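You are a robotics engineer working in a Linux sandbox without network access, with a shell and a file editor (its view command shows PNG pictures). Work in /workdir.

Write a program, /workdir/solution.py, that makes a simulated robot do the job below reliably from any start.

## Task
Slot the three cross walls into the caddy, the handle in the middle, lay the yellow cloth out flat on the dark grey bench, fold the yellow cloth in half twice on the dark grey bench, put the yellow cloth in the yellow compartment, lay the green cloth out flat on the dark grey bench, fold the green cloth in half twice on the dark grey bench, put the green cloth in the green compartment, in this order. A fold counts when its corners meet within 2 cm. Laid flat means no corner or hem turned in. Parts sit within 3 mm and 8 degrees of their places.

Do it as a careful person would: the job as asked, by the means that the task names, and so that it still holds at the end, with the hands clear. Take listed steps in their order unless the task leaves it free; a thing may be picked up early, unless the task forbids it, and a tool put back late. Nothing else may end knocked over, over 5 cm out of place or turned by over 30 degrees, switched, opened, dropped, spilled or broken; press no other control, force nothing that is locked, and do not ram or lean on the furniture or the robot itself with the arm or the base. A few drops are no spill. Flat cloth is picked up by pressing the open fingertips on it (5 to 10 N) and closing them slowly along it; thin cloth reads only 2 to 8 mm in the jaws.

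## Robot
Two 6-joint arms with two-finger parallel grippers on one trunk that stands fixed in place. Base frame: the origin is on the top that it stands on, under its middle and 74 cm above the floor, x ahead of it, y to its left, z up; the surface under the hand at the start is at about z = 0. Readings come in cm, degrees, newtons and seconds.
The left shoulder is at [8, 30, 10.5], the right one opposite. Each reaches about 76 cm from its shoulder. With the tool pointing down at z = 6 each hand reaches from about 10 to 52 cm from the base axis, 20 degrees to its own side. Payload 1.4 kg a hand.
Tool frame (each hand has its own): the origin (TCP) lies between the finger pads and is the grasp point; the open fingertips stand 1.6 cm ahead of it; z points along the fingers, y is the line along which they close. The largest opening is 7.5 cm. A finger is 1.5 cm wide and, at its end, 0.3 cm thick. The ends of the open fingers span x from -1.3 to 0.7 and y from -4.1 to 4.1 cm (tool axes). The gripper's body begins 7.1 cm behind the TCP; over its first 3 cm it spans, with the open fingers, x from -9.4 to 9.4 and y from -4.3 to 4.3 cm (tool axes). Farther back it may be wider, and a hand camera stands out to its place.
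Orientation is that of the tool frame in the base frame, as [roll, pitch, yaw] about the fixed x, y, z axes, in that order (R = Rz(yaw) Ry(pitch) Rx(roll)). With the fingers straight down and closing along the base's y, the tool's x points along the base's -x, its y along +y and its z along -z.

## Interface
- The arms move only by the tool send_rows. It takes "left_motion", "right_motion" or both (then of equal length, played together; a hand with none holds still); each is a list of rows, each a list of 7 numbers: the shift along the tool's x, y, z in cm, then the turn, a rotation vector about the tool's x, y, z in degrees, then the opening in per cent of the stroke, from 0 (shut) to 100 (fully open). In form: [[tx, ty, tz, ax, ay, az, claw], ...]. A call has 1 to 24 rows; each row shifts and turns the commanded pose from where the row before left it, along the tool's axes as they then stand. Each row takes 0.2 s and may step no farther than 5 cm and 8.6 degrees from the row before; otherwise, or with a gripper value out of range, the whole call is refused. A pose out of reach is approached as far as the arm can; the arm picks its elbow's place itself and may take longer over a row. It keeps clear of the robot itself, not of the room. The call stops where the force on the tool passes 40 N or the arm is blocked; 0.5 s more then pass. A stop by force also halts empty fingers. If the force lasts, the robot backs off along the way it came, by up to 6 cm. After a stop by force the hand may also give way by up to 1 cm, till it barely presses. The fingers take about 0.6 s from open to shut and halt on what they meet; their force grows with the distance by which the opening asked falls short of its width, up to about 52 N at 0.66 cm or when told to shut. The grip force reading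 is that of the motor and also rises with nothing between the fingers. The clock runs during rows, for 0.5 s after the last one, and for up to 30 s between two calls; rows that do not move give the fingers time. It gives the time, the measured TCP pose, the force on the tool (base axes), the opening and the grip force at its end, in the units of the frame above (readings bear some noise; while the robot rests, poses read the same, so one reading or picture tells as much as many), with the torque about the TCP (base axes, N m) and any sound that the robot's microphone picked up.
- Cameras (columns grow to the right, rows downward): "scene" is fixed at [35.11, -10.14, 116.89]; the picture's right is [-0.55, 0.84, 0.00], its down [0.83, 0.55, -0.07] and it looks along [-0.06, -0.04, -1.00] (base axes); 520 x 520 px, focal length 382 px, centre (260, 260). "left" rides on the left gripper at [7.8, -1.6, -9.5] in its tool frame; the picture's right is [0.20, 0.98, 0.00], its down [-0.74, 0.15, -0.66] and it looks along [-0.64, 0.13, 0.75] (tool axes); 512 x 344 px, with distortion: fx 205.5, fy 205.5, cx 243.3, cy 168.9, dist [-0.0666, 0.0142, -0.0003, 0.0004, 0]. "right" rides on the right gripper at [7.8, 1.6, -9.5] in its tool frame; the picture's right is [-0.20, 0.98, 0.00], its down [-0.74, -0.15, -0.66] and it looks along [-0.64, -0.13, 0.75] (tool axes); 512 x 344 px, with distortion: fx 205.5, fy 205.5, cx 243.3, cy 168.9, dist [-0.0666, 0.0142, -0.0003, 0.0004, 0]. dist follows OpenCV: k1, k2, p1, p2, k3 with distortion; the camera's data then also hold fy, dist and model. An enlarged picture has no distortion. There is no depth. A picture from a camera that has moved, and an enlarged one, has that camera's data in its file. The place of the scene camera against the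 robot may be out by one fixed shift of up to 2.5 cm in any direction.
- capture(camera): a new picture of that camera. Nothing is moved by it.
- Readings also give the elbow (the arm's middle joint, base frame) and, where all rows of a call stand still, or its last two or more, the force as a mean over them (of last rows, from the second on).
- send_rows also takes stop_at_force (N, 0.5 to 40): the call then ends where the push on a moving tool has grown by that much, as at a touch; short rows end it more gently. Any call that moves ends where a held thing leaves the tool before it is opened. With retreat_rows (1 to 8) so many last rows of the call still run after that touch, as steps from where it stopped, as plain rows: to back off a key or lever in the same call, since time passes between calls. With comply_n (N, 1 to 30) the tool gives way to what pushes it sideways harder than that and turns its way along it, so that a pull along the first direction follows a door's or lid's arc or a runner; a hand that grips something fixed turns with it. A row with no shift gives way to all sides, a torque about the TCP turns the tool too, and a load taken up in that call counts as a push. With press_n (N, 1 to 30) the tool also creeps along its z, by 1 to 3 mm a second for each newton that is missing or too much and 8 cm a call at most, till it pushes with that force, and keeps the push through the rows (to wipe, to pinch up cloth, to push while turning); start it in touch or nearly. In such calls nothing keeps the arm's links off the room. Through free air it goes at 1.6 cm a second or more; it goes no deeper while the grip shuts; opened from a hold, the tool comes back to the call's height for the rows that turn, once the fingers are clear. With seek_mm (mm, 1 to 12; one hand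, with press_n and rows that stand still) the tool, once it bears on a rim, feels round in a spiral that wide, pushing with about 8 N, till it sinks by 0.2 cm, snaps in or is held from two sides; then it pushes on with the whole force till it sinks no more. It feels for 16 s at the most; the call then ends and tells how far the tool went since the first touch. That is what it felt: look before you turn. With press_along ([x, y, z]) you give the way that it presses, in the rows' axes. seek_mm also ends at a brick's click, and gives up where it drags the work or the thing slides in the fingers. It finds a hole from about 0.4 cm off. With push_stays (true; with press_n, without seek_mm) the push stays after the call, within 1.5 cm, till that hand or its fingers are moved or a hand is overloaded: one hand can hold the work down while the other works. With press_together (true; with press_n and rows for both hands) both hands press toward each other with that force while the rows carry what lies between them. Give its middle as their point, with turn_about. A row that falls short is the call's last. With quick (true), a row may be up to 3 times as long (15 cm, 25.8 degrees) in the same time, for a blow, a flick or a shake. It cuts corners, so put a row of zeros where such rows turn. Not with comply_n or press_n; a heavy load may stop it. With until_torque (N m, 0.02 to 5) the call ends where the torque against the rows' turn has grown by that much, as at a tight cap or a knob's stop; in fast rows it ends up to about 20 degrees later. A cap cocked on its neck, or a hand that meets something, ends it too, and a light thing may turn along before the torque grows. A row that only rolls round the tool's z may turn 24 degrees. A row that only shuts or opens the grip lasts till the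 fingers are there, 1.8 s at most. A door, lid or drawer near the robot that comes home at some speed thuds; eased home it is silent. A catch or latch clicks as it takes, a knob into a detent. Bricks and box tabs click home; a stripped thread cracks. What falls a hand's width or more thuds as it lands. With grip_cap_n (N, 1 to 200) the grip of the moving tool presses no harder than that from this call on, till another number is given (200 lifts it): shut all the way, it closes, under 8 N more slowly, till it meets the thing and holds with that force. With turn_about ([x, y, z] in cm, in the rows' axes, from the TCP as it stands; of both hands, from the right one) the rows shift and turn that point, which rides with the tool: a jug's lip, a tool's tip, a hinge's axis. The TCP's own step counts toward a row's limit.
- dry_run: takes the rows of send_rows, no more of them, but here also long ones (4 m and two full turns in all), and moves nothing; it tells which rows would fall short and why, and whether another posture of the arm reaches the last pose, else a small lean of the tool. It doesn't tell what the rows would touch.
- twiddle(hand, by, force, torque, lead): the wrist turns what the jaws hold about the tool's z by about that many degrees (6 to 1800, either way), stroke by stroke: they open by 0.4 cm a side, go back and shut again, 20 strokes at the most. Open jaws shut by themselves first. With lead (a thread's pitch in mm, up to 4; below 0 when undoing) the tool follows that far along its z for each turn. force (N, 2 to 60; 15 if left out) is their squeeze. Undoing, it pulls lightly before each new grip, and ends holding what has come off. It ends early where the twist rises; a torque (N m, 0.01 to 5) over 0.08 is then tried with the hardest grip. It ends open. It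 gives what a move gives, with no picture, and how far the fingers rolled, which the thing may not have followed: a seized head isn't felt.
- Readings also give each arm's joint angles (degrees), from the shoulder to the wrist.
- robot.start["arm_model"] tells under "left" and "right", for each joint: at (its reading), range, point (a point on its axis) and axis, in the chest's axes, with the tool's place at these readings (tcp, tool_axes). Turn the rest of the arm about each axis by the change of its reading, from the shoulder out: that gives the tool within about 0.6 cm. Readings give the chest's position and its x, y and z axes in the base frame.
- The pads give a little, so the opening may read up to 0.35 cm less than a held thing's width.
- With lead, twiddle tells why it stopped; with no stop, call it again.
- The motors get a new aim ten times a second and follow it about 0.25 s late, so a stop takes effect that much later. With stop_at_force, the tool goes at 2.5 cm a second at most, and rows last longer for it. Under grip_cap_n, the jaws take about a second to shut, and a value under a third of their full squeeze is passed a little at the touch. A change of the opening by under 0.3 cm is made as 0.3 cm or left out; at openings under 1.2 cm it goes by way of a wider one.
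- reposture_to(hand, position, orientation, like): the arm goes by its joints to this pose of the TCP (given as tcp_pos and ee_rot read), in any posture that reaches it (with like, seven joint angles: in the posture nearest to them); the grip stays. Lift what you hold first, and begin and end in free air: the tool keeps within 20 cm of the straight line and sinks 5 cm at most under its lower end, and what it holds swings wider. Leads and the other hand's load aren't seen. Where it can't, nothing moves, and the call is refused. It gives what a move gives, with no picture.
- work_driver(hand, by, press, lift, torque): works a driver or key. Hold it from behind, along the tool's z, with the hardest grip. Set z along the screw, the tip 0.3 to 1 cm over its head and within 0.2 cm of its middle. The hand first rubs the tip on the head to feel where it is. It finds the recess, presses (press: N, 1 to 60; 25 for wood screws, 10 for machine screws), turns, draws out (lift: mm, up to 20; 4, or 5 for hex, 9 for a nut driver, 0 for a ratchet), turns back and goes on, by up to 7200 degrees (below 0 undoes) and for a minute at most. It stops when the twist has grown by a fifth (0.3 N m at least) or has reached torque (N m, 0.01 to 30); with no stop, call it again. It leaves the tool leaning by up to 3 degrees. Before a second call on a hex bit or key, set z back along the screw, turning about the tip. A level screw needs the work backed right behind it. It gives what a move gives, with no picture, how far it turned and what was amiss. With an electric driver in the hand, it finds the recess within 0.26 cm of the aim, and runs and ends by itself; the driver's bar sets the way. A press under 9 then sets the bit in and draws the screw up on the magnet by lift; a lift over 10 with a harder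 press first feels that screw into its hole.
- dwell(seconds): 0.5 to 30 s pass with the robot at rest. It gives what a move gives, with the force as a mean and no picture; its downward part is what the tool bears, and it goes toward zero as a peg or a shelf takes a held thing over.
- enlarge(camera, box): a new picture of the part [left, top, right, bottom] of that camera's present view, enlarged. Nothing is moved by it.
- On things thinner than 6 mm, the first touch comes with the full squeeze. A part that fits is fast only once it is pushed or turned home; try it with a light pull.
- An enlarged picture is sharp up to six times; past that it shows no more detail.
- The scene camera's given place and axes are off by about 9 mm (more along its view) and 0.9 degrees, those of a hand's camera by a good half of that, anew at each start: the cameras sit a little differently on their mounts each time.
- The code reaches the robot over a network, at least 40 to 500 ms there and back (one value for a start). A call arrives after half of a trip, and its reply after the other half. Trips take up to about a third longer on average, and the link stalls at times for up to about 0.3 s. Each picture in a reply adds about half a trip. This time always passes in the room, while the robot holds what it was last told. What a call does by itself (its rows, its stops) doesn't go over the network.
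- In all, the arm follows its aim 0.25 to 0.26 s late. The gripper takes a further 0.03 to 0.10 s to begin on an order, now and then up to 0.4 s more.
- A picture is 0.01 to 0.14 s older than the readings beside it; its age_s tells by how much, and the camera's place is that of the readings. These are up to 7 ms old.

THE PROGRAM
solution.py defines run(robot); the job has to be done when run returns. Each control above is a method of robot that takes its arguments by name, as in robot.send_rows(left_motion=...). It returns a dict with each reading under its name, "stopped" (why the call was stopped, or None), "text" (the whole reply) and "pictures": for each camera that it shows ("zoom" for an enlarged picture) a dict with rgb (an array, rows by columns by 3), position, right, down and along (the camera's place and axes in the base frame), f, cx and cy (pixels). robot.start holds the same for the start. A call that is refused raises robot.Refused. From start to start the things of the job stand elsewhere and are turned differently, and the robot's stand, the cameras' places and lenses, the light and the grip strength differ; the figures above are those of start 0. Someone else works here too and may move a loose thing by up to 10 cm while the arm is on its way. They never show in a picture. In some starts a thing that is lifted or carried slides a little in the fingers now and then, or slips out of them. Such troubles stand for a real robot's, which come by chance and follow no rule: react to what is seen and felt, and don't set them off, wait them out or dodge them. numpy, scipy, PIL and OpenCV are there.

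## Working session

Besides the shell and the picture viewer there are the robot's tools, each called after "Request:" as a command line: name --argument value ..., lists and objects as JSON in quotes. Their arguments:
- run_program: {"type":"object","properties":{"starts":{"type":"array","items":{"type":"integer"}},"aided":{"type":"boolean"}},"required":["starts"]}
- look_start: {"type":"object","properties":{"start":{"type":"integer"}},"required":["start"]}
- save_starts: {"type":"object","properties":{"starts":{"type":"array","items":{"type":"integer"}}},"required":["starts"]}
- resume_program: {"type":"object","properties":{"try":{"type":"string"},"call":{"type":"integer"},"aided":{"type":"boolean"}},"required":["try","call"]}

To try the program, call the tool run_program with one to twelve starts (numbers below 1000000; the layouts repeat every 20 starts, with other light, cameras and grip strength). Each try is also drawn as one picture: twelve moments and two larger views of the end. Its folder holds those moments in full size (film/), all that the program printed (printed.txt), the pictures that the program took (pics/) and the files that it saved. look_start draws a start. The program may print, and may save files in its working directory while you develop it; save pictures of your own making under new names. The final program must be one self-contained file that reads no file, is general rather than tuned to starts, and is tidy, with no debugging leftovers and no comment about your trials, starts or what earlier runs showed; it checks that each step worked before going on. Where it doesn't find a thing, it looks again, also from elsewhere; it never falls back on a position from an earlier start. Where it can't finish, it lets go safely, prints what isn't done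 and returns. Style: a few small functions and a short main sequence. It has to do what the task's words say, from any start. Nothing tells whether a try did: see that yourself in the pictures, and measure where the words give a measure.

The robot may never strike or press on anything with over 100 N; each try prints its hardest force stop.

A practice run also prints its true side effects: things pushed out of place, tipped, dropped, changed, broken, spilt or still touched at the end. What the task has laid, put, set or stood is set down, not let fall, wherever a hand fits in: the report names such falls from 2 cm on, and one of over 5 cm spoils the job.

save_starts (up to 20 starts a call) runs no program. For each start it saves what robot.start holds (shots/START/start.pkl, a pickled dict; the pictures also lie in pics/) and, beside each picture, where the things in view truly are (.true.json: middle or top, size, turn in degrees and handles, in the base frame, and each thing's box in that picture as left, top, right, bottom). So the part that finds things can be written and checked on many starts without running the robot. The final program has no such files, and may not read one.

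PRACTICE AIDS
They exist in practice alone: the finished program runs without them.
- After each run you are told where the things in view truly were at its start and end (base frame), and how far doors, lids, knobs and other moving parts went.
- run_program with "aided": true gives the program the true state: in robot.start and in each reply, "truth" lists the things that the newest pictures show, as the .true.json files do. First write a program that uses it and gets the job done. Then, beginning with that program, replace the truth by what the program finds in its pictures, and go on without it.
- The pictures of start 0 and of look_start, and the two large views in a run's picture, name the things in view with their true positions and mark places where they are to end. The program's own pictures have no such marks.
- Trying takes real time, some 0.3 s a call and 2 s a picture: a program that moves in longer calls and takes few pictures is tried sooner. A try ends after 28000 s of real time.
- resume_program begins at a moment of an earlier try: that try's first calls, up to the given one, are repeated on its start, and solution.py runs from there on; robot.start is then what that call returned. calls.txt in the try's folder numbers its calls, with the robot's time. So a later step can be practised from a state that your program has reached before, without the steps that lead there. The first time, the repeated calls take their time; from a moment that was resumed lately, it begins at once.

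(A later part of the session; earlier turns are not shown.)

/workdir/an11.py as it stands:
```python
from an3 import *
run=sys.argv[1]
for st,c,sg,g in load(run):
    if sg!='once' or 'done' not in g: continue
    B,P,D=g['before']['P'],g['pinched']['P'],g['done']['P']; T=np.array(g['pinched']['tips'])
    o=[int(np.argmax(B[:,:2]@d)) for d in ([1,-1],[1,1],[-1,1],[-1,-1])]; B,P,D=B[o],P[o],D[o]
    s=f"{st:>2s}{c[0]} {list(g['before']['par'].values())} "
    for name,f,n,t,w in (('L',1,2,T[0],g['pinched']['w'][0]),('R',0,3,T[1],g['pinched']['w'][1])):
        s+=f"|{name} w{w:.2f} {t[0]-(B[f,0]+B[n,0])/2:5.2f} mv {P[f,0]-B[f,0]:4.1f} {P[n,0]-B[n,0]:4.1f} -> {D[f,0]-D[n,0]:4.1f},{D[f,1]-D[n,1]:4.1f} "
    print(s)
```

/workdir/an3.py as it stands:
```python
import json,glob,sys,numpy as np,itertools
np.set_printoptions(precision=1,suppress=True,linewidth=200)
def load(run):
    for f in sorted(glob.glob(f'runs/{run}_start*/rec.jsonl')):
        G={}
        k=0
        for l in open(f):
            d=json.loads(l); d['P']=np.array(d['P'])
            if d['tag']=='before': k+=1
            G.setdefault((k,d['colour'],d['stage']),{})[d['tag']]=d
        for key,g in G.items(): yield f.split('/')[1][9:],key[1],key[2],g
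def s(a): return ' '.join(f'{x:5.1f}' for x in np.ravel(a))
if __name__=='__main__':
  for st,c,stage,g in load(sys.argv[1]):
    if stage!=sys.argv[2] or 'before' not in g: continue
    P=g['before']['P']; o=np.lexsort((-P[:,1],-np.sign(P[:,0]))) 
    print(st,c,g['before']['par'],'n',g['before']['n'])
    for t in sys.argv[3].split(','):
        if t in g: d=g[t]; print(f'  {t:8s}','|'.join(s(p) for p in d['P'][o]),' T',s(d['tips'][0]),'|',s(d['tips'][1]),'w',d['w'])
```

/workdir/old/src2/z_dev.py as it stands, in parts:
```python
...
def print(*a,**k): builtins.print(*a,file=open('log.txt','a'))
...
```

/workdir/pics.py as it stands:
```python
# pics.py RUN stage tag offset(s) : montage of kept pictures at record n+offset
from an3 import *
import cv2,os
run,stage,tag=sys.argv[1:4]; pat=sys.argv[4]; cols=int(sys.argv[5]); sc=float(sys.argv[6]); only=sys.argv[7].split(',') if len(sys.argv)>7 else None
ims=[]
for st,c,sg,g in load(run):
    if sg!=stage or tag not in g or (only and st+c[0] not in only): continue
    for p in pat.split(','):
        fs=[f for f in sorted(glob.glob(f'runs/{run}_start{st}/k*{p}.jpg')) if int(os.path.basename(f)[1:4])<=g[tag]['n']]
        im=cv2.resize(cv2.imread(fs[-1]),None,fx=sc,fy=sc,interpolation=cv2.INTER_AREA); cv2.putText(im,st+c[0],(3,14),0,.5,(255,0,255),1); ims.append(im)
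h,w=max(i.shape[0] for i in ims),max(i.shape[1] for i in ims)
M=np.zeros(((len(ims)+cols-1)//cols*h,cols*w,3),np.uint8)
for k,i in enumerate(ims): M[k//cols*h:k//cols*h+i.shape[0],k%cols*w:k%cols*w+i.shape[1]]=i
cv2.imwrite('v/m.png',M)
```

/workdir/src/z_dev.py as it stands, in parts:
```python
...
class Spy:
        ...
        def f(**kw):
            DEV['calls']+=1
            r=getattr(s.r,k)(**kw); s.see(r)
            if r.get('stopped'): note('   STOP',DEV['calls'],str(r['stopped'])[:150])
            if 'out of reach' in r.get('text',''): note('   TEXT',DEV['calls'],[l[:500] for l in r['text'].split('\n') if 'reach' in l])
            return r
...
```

```bash
cd /workdir; for s in 072_start85 074_start119 072_start90 072_start80; do echo == $s; awk '/PAR twice/{f=1} /## .*twice/{f=0} f' runs/$s/log.txt | grep -E "touch|level|pinched r|hem " | cut -c1-190 | sed 's/t=[0-9.]* c=[0-9]* real=[0-9]*//' | head -24; done
```

```text
== 072_start85
  touch r  tip=[ 24.03 -26.81   0.26] d=[-0.13 -0.12  0.16] dR=[-0.2 -0.3 -0. ] F=[-0.3  0.5  1. ] w=7.5
  level 0.05 push 8.0 r  tip=[ 24.18 -26.8    0.07] d=[ 0.01 -0.12 -0.03] dR=[-0.3 -0.5 -0. ] F=[0.4 0.7 8.8] w=7.5
  touch r  tip=[ 32.04 -17.7    0.29] d=[-0.06 -0.09  0.19] dR=[ 0.1 -0.3  0. ] F=[0.  0.2 1.5] w=7.5
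  level -0.29 push 8.0 r  tip=[ 31.96 -17.59   0.04] d=[-0.14  0.01 -0.06] dR=[ 0.1 -0.   0.1] F=[0.6 1.3 8.8] w=7.48
  level 0.36 push 8.0 r  tip=[ 32.03 -17.77   0.02] d=[-0.07 -0.17 -0.05] dR=[-0.  -0.5 -0. ] F=[-3.2 -1.3  7.5] w=7.48
  level 0.28 push 8.2 r  tip=[ 32.01 -17.64   0.07] d=[-0.09 -0.03  0.03] dR=[-0.1 -0.   0.1] F=[0.9 1.4 9.2] w=7.48
  level -0.23 push 8.2 r  tip=[ 32.01 -17.63   0.1 ] d=[-0.09 -0.02  0.09] dR=[ 0.1 -0.1  0.1] F=[2.5 2.2 8.4] w=7.48
  level -0.19 push 8.2 r  tip=[ 32.04 -17.77   0.04] d=[-0.06 -0.16  0.06] dR=[ 0.1 -0.2 -0.1] F=[-0.6  0.2  6.9] w=7.48
   hem [ 0.23 -0.27] hidden False held True
  touch r  tip=[ 44.22 -19.33   0.47] d=[-0.02 -0.05  0.36] dR=[-0.  -0.6  0.3] F=[ 0.2 -0.1  1.8] w=4.94
  level -0.34 push 11.0 r  tip=[ 44.08 -19.33  -0.09] d=[-0.16 -0.04 -0.19] dR=[-0.   0.1  0.4] F=[ 1.6  1.9 12.4] w=4.94
  level -0.25 push 11.0 r  tip=[ 44.08 -19.53  -0.14] d=[-0.15 -0.24 -0.21] dR=[-0.3 -0.1  0.2] F=[-2.4  1.2 10.2] w=4.94
  level 0.23 push 11.3 r  tip=[ 44.08 -19.53  -0.13] d=[-0.16 -0.24 -0.17] dR=[-0.5  0.1  0.3] F=[-3.9 -0.5  8.8] w=4.94
  level 0.22 push 12.0 r  tip=[ 44.15 -19.44  -0.07] d=[-0.09 -0.15 -0.09] dR=[-0.6  0.6  0.3] F=[ 2.9  1.  13. ] w=4.94
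  level -0.33 push 12.0 r  tip=[ 44.1  -19.35  -0.08] d=[-0.14 -0.06 -0.06] dR=[-0.4  0.2  0.5] F=[ 4.5  2.2 11.8] w=4.94
  level -0.28 push 12.0 r  tip=[ 44.09 -19.49  -0.13] d=[-0.14 -0.2  -0.08] dR=[-0.3  0.   0.3] F=[-0.6 -0.1 10.2] w=4.94
  pinched r  tip=[ 41.96 -19.6   -0.05] d=[-0.28 -0.18  0.  ] dR=[-0.1  0.4 -0.3] F=[ 2.5  0.8 10. ] w=0.61
   hem [ 0.47 -0.87] hidden False held False
   hem [ 0.27 -1.47] hidden False held True
  touch r  tip=[ 24.53 -26.73   0.2 ] d=[-0.17 -0.13  0.1 ] dR=[-0.2 -0.3 -0. ] F=[-0.6 -1.7  0.9] w=7.5
  level 0.08 push 8.0 r  tip=[ 24.65 -26.74   0.07] d=[-0.05 -0.14 -0.03] dR=[-0.3 -0.6 -0. ] F=[-0.1  0.7 11.2] w=7.5
  touch r  tip=[ 32.21 -18.15   0.34] d=[-0.07 -0.05  0.24] dR=[ 0.1 -0.3  0.1] F=[0.2 0.3 1.2] w=7.5
  level -0.29 push 8.0 r  tip=[ 32.21 -18.12   0.02] d=[-0.07 -0.03 -0.08] dR=[ 0.4 -0.   0.1] F=[0.5 1.  9.7] w=7.48
  level 0.35 push 8.0 r  tip=[ 32.22 -18.17   0.01] d=[-0.06 -0.07 -0.06] dR=[ 0.4 -0.7  0.2] F=[-3.8 -1.6  8.2] w=7.48
== 074_start119
  touch r  tip=[ 24.98 -25.58   0.23] d=[0.   0.02 0.13] dR=[ 0.1 -0.1  0.4] F=[ 1.  -2.   1.5] w=7.46
  level 0.27 push 8.0 r  tip=[ 25.09 -25.6    0.09] d=[ 0.11 -0.   -0.01] dR=[-0.  -0.4  0.4] F=[1.3 0.5 9.5] w=7.44
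  level -0.34 push 8.0 r  tip=[ 25.09 -25.59   0.07] d=[0.11 0.   0.  ] dR=[ 0.4 -0.5  0.4] F=[-0.8 -2.5  9.1] w=7.44
  level -0.25 push 8.0 r  tip=[ 25.11 -25.66   0.08] d=[ 0.13 -0.06  0.04] dR=[-0.  -0.5  0.1] F=[2.  0.6 9.1] w=7.44
  level 0.12 push 8.0 r  tip=[ 25.12 -25.63   0.09] d=[ 0.14 -0.03  0.08] dR=[-0.3 -0.6  0.3] F=[3.1 1.2 9.5] w=7.44
   hem [ 0.09 -0.22] hidden False held True
  touch r  tip=[ 44.06 -18.7    0.44] d=[ 0.16 -0.03  0.34] dR=[-0.1 -0.1  0.3] F=[ 0.4 -0.5  1.5] w=4.94
  level -0.36 push 11.0 r  tip=[ 43.85 -18.67  -0.12] d=[-0.05 -0.01 -0.22] dR=[0.1 0.2 0.4] F=[ 0.7 -0.6 11.7] w=4.92
  level -0.25 push 11.0 r  tip=[ 43.91 -18.88  -0.16] d=[ 0.01 -0.21 -0.24] dR=[-0.3  0.1  0.1] F=[-1.8 -0.7 11.1] w=4.92
  level 0.24 push 11.0 r  tip=[ 43.89 -18.89  -0.16] d=[-0.01 -0.22 -0.21] dR=[-0.7  0.   0.2] F=[-4.8 -0.9  7.6] w=4.94
  level 0.23 push 12.1 r  tip=[ 43.88 -18.7   -0.11] d=[-0.03 -0.03 -0.12] dR=[-0.7  0.7  0.4] F=[ 1.9  0.4 12.4] w=4.94
  level -0.41 push 12.1 r  tip=[ 43.86 -18.65  -0.11] d=[-0.05  0.01 -0.09] dR=[-0.4  0.4  0.1] F=[ 3.8  0.6 11.6] w=4.92
  level -0.25 push 12.1 r  tip=[ 43.87 -18.85  -0.15] d=[-0.03 -0.18 -0.1 ] dR=[-0.4  0.2 -0.1] F=[-0.9 -0.1 10.2] w=4.92
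  pinched r  tip=[ 42.18 -18.63  -0.07] d=[ 0.27 -0.03 -0.02] dR=[ 0.3 -0.1 -0.4] F=[ 5.  -1.  10.3] w=0.67
   hem [ 0.87 -0.2 ] hidden False held False
   hem [ 0.48 -1.76] hidden False held False
  touch r  tip=[ 24.64 -25.5    0.47] d=[0.   0.   0.37] dR=[0.1 0.1 0.3] F=[ 0.4 -1.   1.8] w=7.49
  level 0.20 push 8.0 r  tip=[ 24.67 -25.52   0.12] d=[ 0.04 -0.02  0.02] dR=[ 0.1 -0.2  0.2] F=[-0.2 -0.1  7. ] w=7.49
  level -0.21 push 8.3 r  tip=[ 24.68 -25.5    0.08] d=[0.05 0.01 0.01] dR=[ 0.4 -0.1  0.2] F=[-2.1 -1.7  7.9] w=7.49
  level -0.12 push 8.4 r  tip=[ 24.71 -25.56   0.1 ] d=[ 0.08 -0.05  0.06] dR=[-0.1 -0.2  0. ] F=[2.2 0.1 7.6] w=7.49
  touch r  tip=[ 32.24 -17.77   0.58] d=[ 0.09 -0.05  0.48] dR=[ 0.3 -0.3  0.1] F=[-0.6  1.7  3. ] w=7.49
  level -0.09 push 8.0 r  tip=[ 32.04 -17.75   0.04] d=[-0.11 -0.04 -0.06] dR=[0.3 0.5 0.2] F=[-1.4 -0.3  7.5] w=7.49
   hem [ 0.31 -0.4 ] hidden False held True
  touch r  tip=[ 44.84 -18.57   0.66] d=[0.17 0.03 0.56] dR=[ 0.1 -0.4  0.1] F=[ 0.3 -0.1  2.1] w=4.99
== 072_start90
  touch r  tip=[ 24.6  -25.75   0.26] d=[-0.15  0.15  0.16] dR=[ 0.4  0.3 -0. ] F=[-0.2  1.8  1. ] w=7.51
  level 0.36 push 8.0 r  tip=[ 24.68 -25.79   0.13] d=[-0.08  0.12  0.03] dR=[ 0.4 -0.  -0. ] F=[ 1.5  1.7 10.8] w=7.47
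  level -0.13 push 8.0 r  tip=[ 24.68 -25.72   0.09] d=[-0.08  0.18  0.02] dR=[ 1.  -0.   0.2] F=[ 0.2 -1.8  7.3] w=7.47
  level -0.09 push 8.2 r  tip=[ 24.69 -25.76   0.09] d=[-0.06  0.14  0.05] dR=[ 0.6 -0.1 -0.1] F=[2.2 0.5 9.3] w=7.47
  touch r  tip=[ 32.06 -18.44   0.27] d=[-0.04 -0.11  0.17] dR=[-0.1 -0.  -0.2] F=[-0.5 -0.4  0. ] w=7.51
  level -0.32 push 8.0 r  tip=[ 31.96 -18.34   0.04] d=[-0.14 -0.01 -0.06] dR=[ 0.2  0.1 -0.1] F=[ 0.4  0.2 10. ] w=7.47
  level 0.39 push 8.0 r  tip=[ 31.99 -18.43   0.04] d=[-0.12 -0.1  -0.03] dR=[ 0.3 -0.1 -0.3] F=[-4.3 -2.  10.5] w=7.47
  level 0.32 push 8.0 r  tip=[ 32.07 -18.41   0.11] d=[-0.04 -0.08  0.07] dR=[ 0.1  0.3 -0.3] F=[ 0.2  0.4 10.8] w=7.47
  level -0.22 push 8.0 r  tip=[ 32.03 -18.36   0.1 ] d=[-0.07 -0.03  0.09] dR=[ 0.2  0.1 -0.1] F=[ 2.4  2.2 10.4] w=7.47
  level -0.10 push 8.0 r  tip=[ 31.98 -18.34   0.06] d=[-0.13 -0.01  0.08] dR=[ 0.3 -0.1  0. ] F=[-1.3  0.4  8.2] w=7.47
   hem [ 0.05 -0.16] hidden False held True
  touch r  tip=[ 44.41 -18.18   0.23] d=[0.02 0.18 0.13] dR=[ 0.6 -0.4  0.2] F=[-1.4 -0.6  1.7] w=5.0
  level -0.35 push 11.0 r  tip=[ 44.28 -18.27  -0.12] d=[-0.12  0.09 -0.22] dR=[0.7 0.2 0.4] F=[ 0.1  1.3 13.6] w=5.0
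  level -0.28 push 11.0 r  tip=[ 44.29 -18.4   -0.18] d=[-0.11 -0.04 -0.26] dR=[0.4 0.1 0.3] F=[-2.7  0.6 11.2] w=5.0
  level 0.26 push 11.0 r  tip=[ 44.26 -18.41  -0.17] d=[-0.14 -0.05 -0.21] dR=[0.1 0.2 0.3] F=[-4.5  0.7  9.8] w=5.0
  level 0.25 push 11.4 r  tip=[ 44.35 -18.3   -0.13] d=[-0.04  0.05 -0.14] dR=[0.1 0.6 0.4] F=[ 2.5  0.8 11.3] w=5.0
  level -0.40 push 11.4 r  tip=[ 44.3  -18.21  -0.09] d=[-0.1   0.15 -0.07] dR=[ 0.3 -0.1  0.5] F=[ 3.1  1.8 12. ] w=5.0
  level -0.29 push 11.4 r  tip=[ 44.3  -18.36  -0.12] d=[-0.1   0.   -0.08] dR=[ 0.4 -0.2  0.3] F=[-1.1  0.8 11.4] w=5.0
  pinched r  tip=[ 42.3  -18.58  -0.06] d=[-0.11 -0.01 -0.02] dR=[ 0.5 -0.  -0.2] F=[ 4.8  1.  10.7] w=0.33
   hem [-0.45  0.61] hidden False held False
   hem [-0.55  0.02] hidden False held True
  touch r  tip=[ 24.74 -25.85   0.17] d=[-0.11 -0.05  0.07] dR=[ 0.4  0.  -0.2] F=[ 0.4 -0.8  3.7] w=7.51
  level 0.24 push 8.0 r  tip=[ 24.71 -25.89   0.1 ] d=[-0.14 -0.1  -0.  ] dR=[ 0.2  0.  -0.1] F=[0.  0.7 9.9] w=7.47
  level -0.31 push 8.0 r  tip=[ 24.72 -25.88   0.09] d=[-0.13 -0.08  0.02] dR=[ 0.9  0.1 -0.2] F=[-2.1 -2.8  8.7] w=7.47
== 072_start80
  touch r  tip=[ 25.2  -25.94   0.21] d=[-0.14 -0.01  0.11] dR=[-0.1  0.3  0. ] F=[0.3 0.6 1.7] w=7.48
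  level 0.24 push 8.0 r  tip=[ 25.2  -25.95   0.14] d=[-0.14 -0.02  0.04] dR=[-0.1  0.3  0. ] F=[ 0.6  1.8 10.1] w=7.48
  level -0.43 push 8.0 r  tip=[ 25.2  -25.88   0.16] d=[-0.14  0.06  0.09] dR=[0.6 0.3 0.2] F=[-1.7 -3.6 10.3] w=7.48
  level -0.31 push 8.0 r  tip=[ 25.22 -25.93   0.13] d=[-0.12  0.    0.09] dR=[0.2 0.2 0. ] F=[ 1.2 -1.1 10.9] w=7.48
  level -0.09 push 8.0 r  tip=[ 25.22 -25.95   0.13] d=[-0.12 -0.01  0.12] dR=[-0.2  0.2  0.1] F=[ 1.2  0.1 10.4] w=7.48
   hem [ 0.19 -0.19] hidden False held True
  touch r  tip=[ 43.88 -18.86   0.26] d=[-0.03  0.03  0.16] dR=[ 0.2 -0.1  0. ] F=[ 0.4 -0.4  1.4] w=4.93
  level -0.26 push 11.0 r  tip=[ 43.83 -18.8   -0.04] d=[-0.08  0.09 -0.14] dR=[0.3 0.  0.2] F=[-0.8 -1.  12.5] w=4.93
  level -0.27 push 11.0 r  tip=[ 43.89 -18.99  -0.05] d=[-0.02 -0.09 -0.12] dR=[ 0.1 -0.3 -0. ] F=[-3.4  0.3 11.6] w=4.93
  level 0.15 push 11.0 r  tip=[ 43.89 -19.    -0.07] d=[-0.02 -0.1  -0.12] dR=[-0.4 -0.2  0.2] F=[-3.7 -1.   8.1] w=4.93
  level 0.14 push 12.0 r  tip=[ 43.85 -18.83  -0.07] d=[-0.06  0.06 -0.09] dR=[-0.4  0.3  0.4] F=[ 2.6 -0.3 11.8] w=4.93
  level -0.38 push 12.0 r  tip=[ 43.83 -18.81  -0.04] d=[-0.08  0.08 -0.03] dR=[-0.1  0.2  0.3] F=[ 4.7  1.6 12.1] w=4.91
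  level -0.23 push 12.0 r  tip=[ 43.84 -18.88  -0.06] d=[-0.07  0.01 -0.01] dR=[-0.  -0.5  0.2] F=[-2.1 -0.4 10.3] w=4.93
  pinched r  tip=[ 42.54 -18.78   0.06] d=[0.63 0.05 0.11] dR=[ 0.7 -1.8 -0.2] F=[3.3 0.5 9.7] w=0.33
   hem [ 0.78 -0.23] hidden False held False
   hem [ 0.69 -0.5 ] hidden False held True
```

```bash
cd /workdir; python3 an11.py 072;  awk '/PAR twice/{f=1} /## .*twice/{f=0} f' runs/072_start85/log.txt | grep -E "pinched r|hem |pinched |down |done " | cut -c1-190 | sed 's/t=[0-9.]* c=[0-9]* real=[0-9]*//'; python3 pics.py 072 twice pinched pir 3 .9 85y,85g,90y,90g,91y,84g
```

```text
80y [5.2, -0.15] |L w0.18 -0.87 mv -2.0  2.2 ->  0.1, 0.1 |R w0.20 -1.63 mv -2.4  1.9 ->  1.0,-0.4 
81y [5.2, -0.15] |L w0.29 -0.71 mv -2.3  2.0 ->  0.5,-0.3 |R w0.19 -1.89 mv -2.2  2.2 ->  0.6,-0.5 
82y [5.2, -0.15] |L w0.16 -0.06 mv -2.2  2.1 ->  0.3, 0.1 |R w0.19 -1.29 mv -2.3  2.1 ->  1.0,-0.4 
82g [4.6, -0.15] |L w0.19  0.20 mv -1.7  2.1 ->  0.4, 0.1 |R w0.19 -1.09 mv -2.3  2.2 ->  0.9,-0.4 
84y [5.2, 0.1] |L w0.17  0.31 mv -1.9  2.3 ->  0.2,-0.0 |R w0.20 -0.66 mv -2.0  2.2 ->  1.1,-0.3 
84g [5.2, -0.15] |L w0.17  0.27 mv -2.2  2.0 ->  0.6,-0.2 |R w0.17 -0.52 mv -1.9  3.0 ->  0.7,-0.6 
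85y [5.2, -0.15] |L w0.23 -0.31 mv -2.4  2.0 ->  0.2, 0.1 |R w0.23 -1.02 mv -2.4  1.9 ->  0.9,-0.5 
85g [5.2, 0.1] |L w0.23 -0.83 mv -2.3  1.9 ->  0.4, 0.1 |R w0.20 -1.23 mv -2.0  2.4 ->  0.8,-0.5 
86y [5.2, -0.15] |L w0.18 -0.11 mv -1.7  2.3 ->  0.3, 1.7 |R w0.16 -0.84 mv -2.0  6.0 ->  9.8,-2.4 
86g [5.2, 0.1] |L w0.18 -0.15 mv -1.9  2.1 -> -0.0,-0.1 |R w0.18 -0.48 mv -2.1  2.2 ->  0.8,-0.4 
87y [5.2, -0.15] |L w0.21  0.42 mv -2.0  2.3 ->  0.4,-0.2 |R w0.19  0.22 mv -2.1  2.2 ->  0.9,-0.5 
88y [5.2, 0.1] |L w0.22  0.60 mv -1.9  2.3 ->  0.3,-0.0 |R w0.18 -0.91 mv -2.3  2.1 ->  0.7,-0.3 
88g [5.2, -0.15] |L w0.18  0.34 mv -1.8  2.4 ->  0.3,-0.5 |R w0.22 -1.18 mv -2.4  1.9 ->  0.4,-0.5 
89y [4.6, 0.1] |L w0.18 -0.30 mv -1.9  2.1 ->  0.4,-0.2 |R w0.23 -0.77 mv -2.0  2.4 ->  0.6,-0.7 
89g [4.6, -0.15] |L w0.21 -0.33 mv -2.1  2.1 ->  0.3, 0.1 |R w0.23 -1.19 mv -2.1  2.3 ->  0.9,-0.4 
90y [5.2, -0.15] |L w0.18  0.14 mv -2.1  2.2 ->  0.5,-0.0 |R w0.26 -1.09 mv -2.3  2.0 ->  0.8,-0.5 
90g [4.6, 0.1] |L w0.18  0.12 mv -2.2  2.1 ->  0.3,-0.1 |R w0.18 -0.66 mv -2.2  2.2 ->  0.7,-0.5 
91y [5.2, 0.1] |L w0.18  0.32 mv -1.8  2.4 ->  0.3, 0.2 |R w0.19 -0.85 mv -2.2  2.1 ->  0.8,-0.4 
91g [4.6, -0.15] |L w0.18  0.45 mv -1.9  2.3 ->  0.3, 0.0 |R w0.23 -0.73 mv -2.5  2.1 ->  0.9,-0.4 
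   hem [ 0.23 -0.27] hidden False held True
  pinched r  tip=[ 41.96 -19.6   -0.05] d=[-0.28 -0.18  0.  ] dR=[-0.1  0.4 -0.3] F=[ 2.5  0.8 10. ] w=0.61
   pinched  w [2.95 0.32] d [ 1.   2.1 22.9 23.7 23.7 24.5] P [-12.7  -8.6   0.1] [10.9 -6.4  0.6] [10.1 -6.6  0.1] [-13.6  -6.6   0.1]
   hem [ 0.47 -0.87] hidden False held False
   hem [ 0.27 -1.47] hidden False held True
   down     w [2.95 0.32] d [1.  2.  3.9 4.7 4.8 5.5] P [-15.   -8.3   0.1] [-10.8  -8.2   2.2] [-11.3  -8.3   1.3] [-15.4  -6.3   0.1]
   done     w [2.95 3.04] d [1.2 1.5 1.7 2.  2.1 2.7] P [-15.1  -8.3   0.1] [-16.3  -8.1   1. ] [-14.7  -8.7   1.2] [-15.4  -6.3   0.1]
   hem [ 0.24 -0.26] hidden False held True
  pinched r  tip=[ 42.39 -19.67  -0.01] d=[ 0.08 -0.12  0.04] dR=[ 0.  -0.9 -0.3] F=[ 2.9  0.3 10.9] w=0.32
   pinched  w [3.01 0.3 ] d [ 1.2  2.8 23.9 24.5 24.8 25.3] P [-11.7  -9.2   0.1] [12.6 -6.6  1.4] [12.1 -6.7  0.3] [-12.7  -6.6   0.1]
   hem [ 1.16 -0.71] hidden False held False
   hem [ 0.96 -2.21] hidden False held False
   down     w [3.01 0.3 ] d [0.6 3.1 4.3 4.4 4.8 4.9] P [-11.7  -9.6   0.1] [-9.2 -6.6  3.1] [-9.4 -6.7  2.5] [-13.   -6.8   0.1]
   done     w [3.01 3.04] d [0.7 2.6 2.7 2.8 3.1 4.9] P [-11.7  -9.6   0.1] [-15.8  -6.9   0.1] [-13.1  -7.5   0.3] [-13.   -6.8   0.1]
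```

View /workdir/v/m.png

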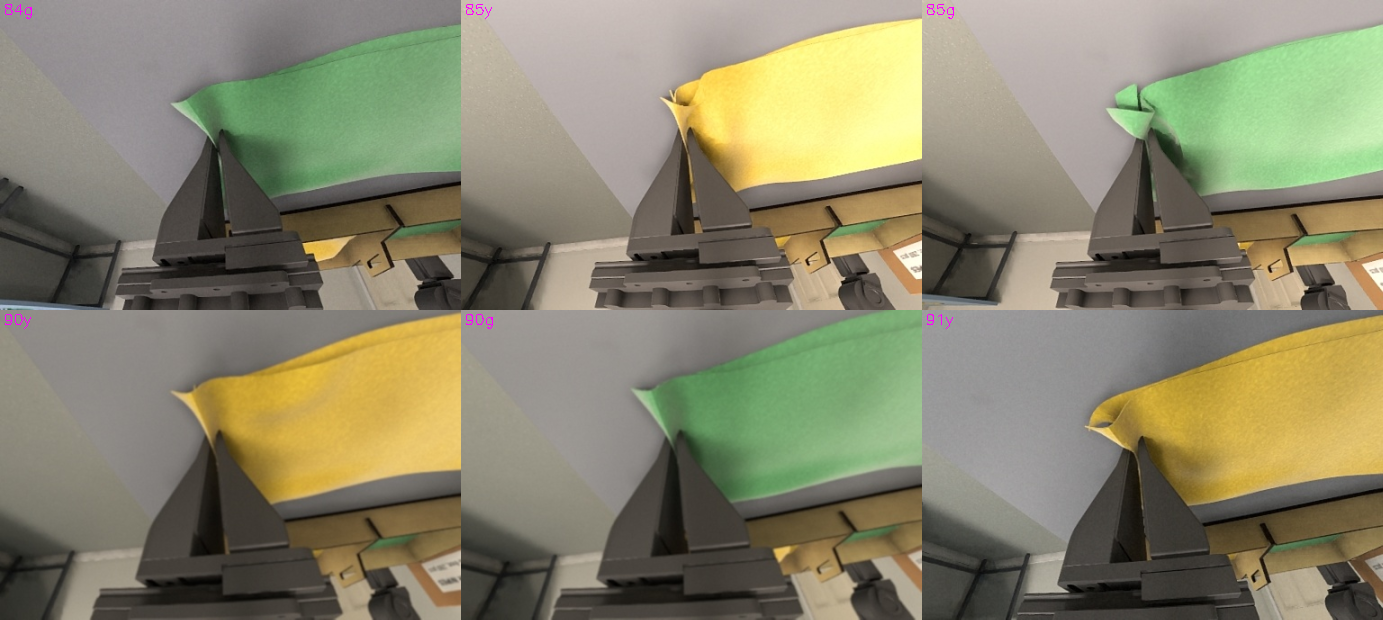

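```bash
cd /workdir; cat > an12.py <<'E'
from an3 import *
rows=[]
for run in sys.argv[1].split(','):
  for st,c,sg,g in load(run):
    if sg!='twice' or 'pinched' not in g: continue
    B,P=g['before']['P'],g['pinched']['P']; T=np.array(g['pinched']['tips'])[1]
    far=np.argsort(-B[:,0])[:2]; near=np.argsort(B[:,0])[:2]
    if np.linalg.norm(B[far[0]]-B[far[1]])>1 or set(far)!={1,2}: continue
    d=P-B
    rows.append((B[far,0].mean()-T[0],f"{run} {st:>3s}{c[0]} {list(g['before']['par'].values())} depth {B[1,0]-T[0]:.2f} {B[2,0]-T[0]:.2f} inset {T[1]-B[1,1]:.1f} w {g['pinched']['w'][1]:.2f} near top {s(d[0,:2])} bot {s(d[3,:2])} | far top {s(d[1])} bot {s(d[2])}"))
for _,l in sorted(rows): print(l)
E
python3 an12.py 070,072,074
```

```text
070  60g [-0.2, 4.3, 4.4, 1.9, 8, 0.7] depth 1.83 1.44 inset 6.0 w 0.42 near top   1.5  -0.7 bot   0.8  -0.2 | far top  -0.4   1.1   1.0 bot  -1.5   0.3   1.3
074 113y [0] depth 2.61 2.64 inset 3.8 w 0.34 near top   0.8  -0.4 bot   0.6  -0.3 | far top  -1.3   0.4   0.8 bot  -2.8   0.1   0.0
072  84g [4.3, 4, 1.7, 11, 0.7, 0, -90] depth 2.76 2.83 inset 4.2 w 0.41 near top   1.4  -0.6 bot   0.9  -0.4 | far top  -0.6   0.7   0.5 bot  -2.0   0.2   0.0
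072  91g [4.3, 4, 1.7, 11, 0.7, 0, 180] depth 2.93 2.91 inset 4.2 w 0.38 near top   1.2  -0.6 bot   0.9  -0.3 | far top  -1.9   0.4   0.4 bot  -2.7   0.1   0.0
070  64g [0.15, 4.3, 3.6, 1.9, 13, 0.7] depth 3.10 2.79 inset 3.5 w 0.40 near top   1.3  -0.7 bot   0.6  -0.1 | far top  -1.6   0.3   0.6 bot  -1.1   0.1   0.0
070  62g [-0.2, 4.3, 4.4, 1.9, 13, 0.7] depth 3.20 2.70 inset 4.7 w 0.35 near top   1.6  -0.6 bot   1.0  -0.2 | far top  -0.8   1.2   1.2 bot  -0.4   0.8   1.3
070  72y [0.15, 4.3, 4.4, 1.9, 13, 0.7] depth 2.78 3.16 inset 4.9 w 0.30 near top   0.7  -0.4 bot   0.4  -0.1 | far top  -0.3   1.7   1.7 bot  -1.8   0.3   0.0
072  88y [4.3, 4, 1.7, 11, 0.7, 0, -90] depth 3.12 3.15 inset 4.4 w 0.48 near top   0.6  -0.2 bot   0.4  -0.0 | far top  -0.9   2.1   1.9 bot  -1.5   1.0   0.0
072  87y [4.3, 4, 1.7, 11, 0.7, 0.15, 180] depth 3.11 3.21 inset 5.0 w 0.32 near top   0.6  -0.2 bot   0.3  -0.1 | far top  -1.9   0.5   0.6 bot  -3.3   0.2   0.0
070  69y [0.15, 4.3, 3.6, 1.9, 8, 0.7] depth 3.04 3.41 inset 3.9 w 0.45 near top   1.1  -0.5 bot   0.8  -0.3 | far top  -1.6   0.4   0.3 bot  -2.9  -0.1   0.0
070  61g [0.15, 4.3, 4.4, 1.9, 8, 0.7] depth 3.19 3.28 inset 4.5 w 0.33 near top   0.8   0.0 bot   0.7  -0.1 | far top  -0.4   1.3   0.3 bot  -1.0   1.6   0.0
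070  66g [0.15, 4.3, 3.6, 1.9, 8, 0.7] depth 3.18 3.31 inset 3.5 w 0.35 near top   0.3  -0.0 bot   0.3  -0.1 | far top  -2.1   0.3   0.3 bot  -3.0  -0.0  -0.1
072  89y [4.3, 4, 1.7, 11, 0.7, 0, 180] depth 3.26 3.47 inset 4.3 w 0.31 near top   1.0  -0.3 bot   0.6  -0.2 | far top  -1.2   0.4   0.6 bot  -2.6   0.2   0.0
072  84y [4.3, 4, 1.7, 11, 0.7, 0.15, -90] depth 3.44 3.43 inset 4.5 w 0.46 near top   0.7  -0.3 bot   0.5  -0.2 | far top  -1.1   0.8   0.4 bot  -1.9   0.8   0.0
070  73y [0.15, 4.3, 3.6, 1.9, 13, 0.7] depth 3.68 3.28 inset 3.7 w 0.29 near top   0.9  -0.2 bot   0.8  -0.3 | far top  -1.9   0.8   0.8 bot  -1.0   0.8   0.4
074 114y [0] depth 3.45 3.53 inset 4.5 w 0.34 near top   0.7  -0.2 bot   0.5  -0.2 | far top  -2.3   0.6   0.3 bot  -3.2   0.4   0.0
072  86g [4.3, 4, 1.7, 11, 0.7, 0.15, 180] depth 3.57 3.67 inset 4.3 w 0.53 near top   0.2   0.0 bot   0.1   0.0 | far top  -1.1   1.2   1.0 bot  -1.9   0.9   0.0
072  82y [4.3, 4, 1.7, 11, 0.7, 0, 0] depth 3.74 3.55 inset 4.2 w 0.32 near top   0.8  -0.3 bot   0.6  -0.1 | far top  -2.0   0.6   0.3 bot  -2.8   0.4   0.0
072  89g [4.3, 4, 1.7, 11, 0.7, 0, -90] depth 3.72 3.61 inset 3.5 w 0.34 near top   0.8  -0.4 bot   0.5  -0.2 | far top  -2.1   0.4   0.3 bot  -3.0  -0.0   0.0
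072  91y [4.3, 4, 1.7, 11, 0.7, 0.15, 0] depth 3.74 3.63 inset 4.0 w 0.43 near top   0.9  -0.3 bot   0.6  -0.1 | far top  -1.3   0.9   1.6 bot  -0.9   1.5   0.8
072  82g [4.3, 4, 1.7, 11, 0.7, 0.15, 180] depth 3.82 3.71 inset 4.0 w 0.48 near top   0.4  -0.2 bot   0.3  -0.1 | far top  -2.3   0.5   0.4 bot  -3.1   0.2   0.0
074 106y [6] depth 3.93 3.75 inset 4.0 w 0.42 near top   0.6  -0.4 bot   0.1  -0.1 | far top  -1.2   1.4   0.9 bot  -0.8   1.4   0.7
074 110y [6] depth 3.83 3.87 inset 4.3 w 0.32 near top   0.2  -0.1 bot   0.1  -0.0 | far top  -2.3   0.2   0.3 bot  -3.3  -0.0   0.0
072  80y [4.3, 4, 1.7, 11, 0.7, 0, 180] depth 3.86 3.86 inset 4.1 w 0.33 near top   1.0  -0.4 bot   0.8  -0.3 | far top  -1.7   0.6   0.4 bot  -2.6   0.2   0.0
074 105y [0] depth 3.92 3.82 inset 4.0 w 0.31 near top   0.6  -0.5 bot   0.1   0.0 | far top  -1.9   0.6   1.7 bot  -3.1  -0.0   0.0
074 119y [0] depth 3.94 3.84 inset 4.0 w 0.55 near top   1.3  -1.4 bot   0.6  -0.3 | far top  -2.4   0.6   0.4 bot  -3.0   0.2   0.0
074 105g [0] depth 4.00 3.90 inset 3.9 w 0.34 near top   0.6  -0.3 bot   0.2   0.0 | far top  -2.5   0.3   0.2 bot  -3.2   0.1   0.0
074 114g [6] depth 4.06 3.85 inset 4.3 w 0.42 near top   0.5  -0.5 bot   0.1  -0.2 | far top  -1.4   1.3   0.8 bot  -0.9   1.5   0.4
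072  90g [4.3, 4, 1.7, 11, 0.7, 0.15, 0] depth 3.94 4.05 inset 4.2 w 0.33 near top   0.2  -0.0 bot   0.2  -0.1 | far top  -2.2   0.2   0.3 bot  -2.9   0.2   0.0
074 116y [6] depth 4.00 4.09 inset 4.1 w 0.53 near top   0.2  -0.1 bot   0.0   0.0 | far top  -1.8   0.4   0.2 bot  -2.8   0.2   0.0
072  90y [4.3, 4, 1.7, 11, 0.7, 0.15, 180] depth 4.07 4.13 inset 4.1 w 0.33 near top   0.1  -0.0 bot   0.0   0.0 | far top  -2.1   0.2   0.5 bot  -3.4  -0.1   0.0
074 118y [6] depth 4.17 4.12 inset 3.9 w 0.32 near top   0.2  -0.2 bot   0.0   0.0 | far top  -2.2   0.3   0.6 bot  -3.5  -0.1   0.0
072  85y [4.3, 4, 1.7, 11, 0.7, 0.15, -90] depth 4.19 4.11 inset 3.9 w 0.32 near top   1.5  -1.4 bot   0.3  -0.3 | far top  -3.0   0.4   0.4 bot  -3.7  -0.0   0.0
074 119g [6] depth 4.18 4.33 inset 4.0 w 0.34 near top   0.8  -0.7 bot   0.1  -0.1 | far top  -3.1   0.3   0.4 bot  -4.0   0.2   0.1
074 112y [6] depth 4.03 4.51 inset 3.8 w 0.32 near top   0.2  -0.1 bot   0.0   0.0 | far top  -1.4   0.5   0.9 bot  -3.2  -0.2   0.0
074 115y [6] depth 4.41 4.19 inset 4.2 w 0.28 near top   0.5  -0.3 bot   0.1  -0.1 | far top  -1.4   1.3   0.7 bot  -1.5   1.0   0.7
074 117y [6] depth 4.36 4.26 inset 4.1 w 0.34 near top   0.8  -0.5 bot   0.0   0.0 | far top  -3.1   0.4   0.3 bot  -3.9   0.2   0.0
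072  81y [4.3, 4, 1.7, 11, 0.7, 0.15, -90] depth 4.25 4.53 inset 3.8 w 0.36 near top   0.6  -0.2 bot   0.4  -0.1 | far top  -2.1   0.3   0.2 bot  -3.3  -0.0   0.0
072  85g [4.3, 4, 1.7, 11, 0.7, 0, 180] depth 4.56 4.39 inset 4.0 w 0.30 near top   2.0  -2.0 bot   0.5  -0.1 | far top  -1.8   0.5   1.2 bot  -2.1  -0.0   0.2
```

```bash
cd /workdir; cat > an13.py <<'E'
from an3 import *
import collections
for run in sorted({f.split('/')[1][:3] for f in glob.glob('runs/*/rec.jsonl')}):
    C=collections.Counter()
    try:
      for st,c,sg,g in load(run):
        if 'before' in g: C[(sg,json.dumps(g['before']['par']),'pinched' in g)]+=1
    except Exception as e: print(run,'err',e); continue
    keys={}
    for (sg,p,ok),n in C.items():
        for k,v in json.loads(p).items(): keys.setdefault(sg,{}).setdefault(k,set()).add(str(v))
    print(run,{sg:{k:sorted(v) for k,v in d.items()} for sg,d in keys.items() if sg and 'tw' in sg}, sum(n for (sg,p,ok),n in C.items() if sg and 'tw' in sg))
E
python3 an13.py | cut -c1-330
```

```text
039 {} 0
040 {} 0
041 {} 0
043 {} 0
045 {} 0
046 {} 0
047 {} 0
048 {'twice': {'slack': ['0.6'], 'stroke': ['1']}} 1
049 {'twice': {'slack': ['-0.6', '0.0', '0.6'], 'stroke': ['1']}} 10
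051 {'twice': {'low': ['0.8', '1.8'], 'tilt': ['-12', '0'], 'back': ['0', '1'], 'grip': ['0.6', '2.5'], 'inset': ['2.4', '5', '7']}} 14Traceback (most recent call last):
  File "/workdir/an13.py", line 11, in <module>
    for k,v in json.loads(p).items(): keys.setdefault(sg,{}).setdefault(k,set()).add(str(v))
               ^^^^^^^^^^^^^^^^^^^
AttributeError: 'NoneType' object has no attribute 'items'
```

```bash
cd /workdir; sed -i 's/json.loads(p).items()/(json.loads(p) or {}).items()/' an13.py; python3 an13.py | cut -c1-330 | tail -22
```

```text
053 {} 0
054 {} 0
055 {} 0
056 {} 0
057 {'twice': {'low': ['1.0', '1.5'], 'tilt': ['0', '18'], 'flat': ['0', '1'], 'shift': ['0', '1'], 'depth': ['4.2', '4.8'], 'spread': ['0.6'], 'inset': ['5.5', '7']}} 17
058 {'twice': {'low': ['1.5'], 'tilt': ['18'], 'flat': ['1'], 'shift': ['1'], 'depth': ['4.2'], 'spread': ['0.3'], 'inset': ['2.3', '2.6', '3.6', '7'], 'beyond': ['[0.5, 0.5]'], 'aside': ['0'], 'sweep': ['1.5'], 'hands': ['1', '2']}} 11
059 {} 0
060 {} 1
061 {'twice': {'hands': ['1'], 'inset': ['2.3', '3.6'], 'low': ['1.5'], 'sweep': ['1.5'], 'beyond': ['[0.5, 0.5]'], 'aside': ['0'], 'spread': ['0.3'], 'tilt': ['18'], 'flat': ['1'], 'shift': ['1'], 'depth': ['3.4', '4.2']}} 24
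062 {'twice': {'lead': ['0.5', '0.9'], 'depth': ['4.2', '4.5'], 'inset': ['2.5', '3.6'], 'beyond': ['1.0', '1.5']}} 17
063 {} 0
064 {} 0
065 {} 0
066 {} 0
067 {} 0
068 {} 0
069 {} 0
070 {'twice': {'lead': ['-0.2', '0.15'], 'depth': ['4.3'], 'inset': ['3.6', '4.4'], 'beyond': ['1.9'], 'force': ['13', '8'], 'gap': ['0.7']}} 29
072 {'twice': {'depth': ['4.3'], 'inset': ['4'], 'beyond': ['1.7'], 'force': ['11'], 'gap': ['0.7'], 'stack': ['0', '0.15'], 'toward': ['-90', '0', '180']}} 21
073 {} 0
074 {'twice': {'pin': ['0', '6']}} 16
075 {'twice': {'opening': ['5', '6.6'], 'inset': ['4.5', '7', '9.5'], 'force': ['12', '7']}} 12
```

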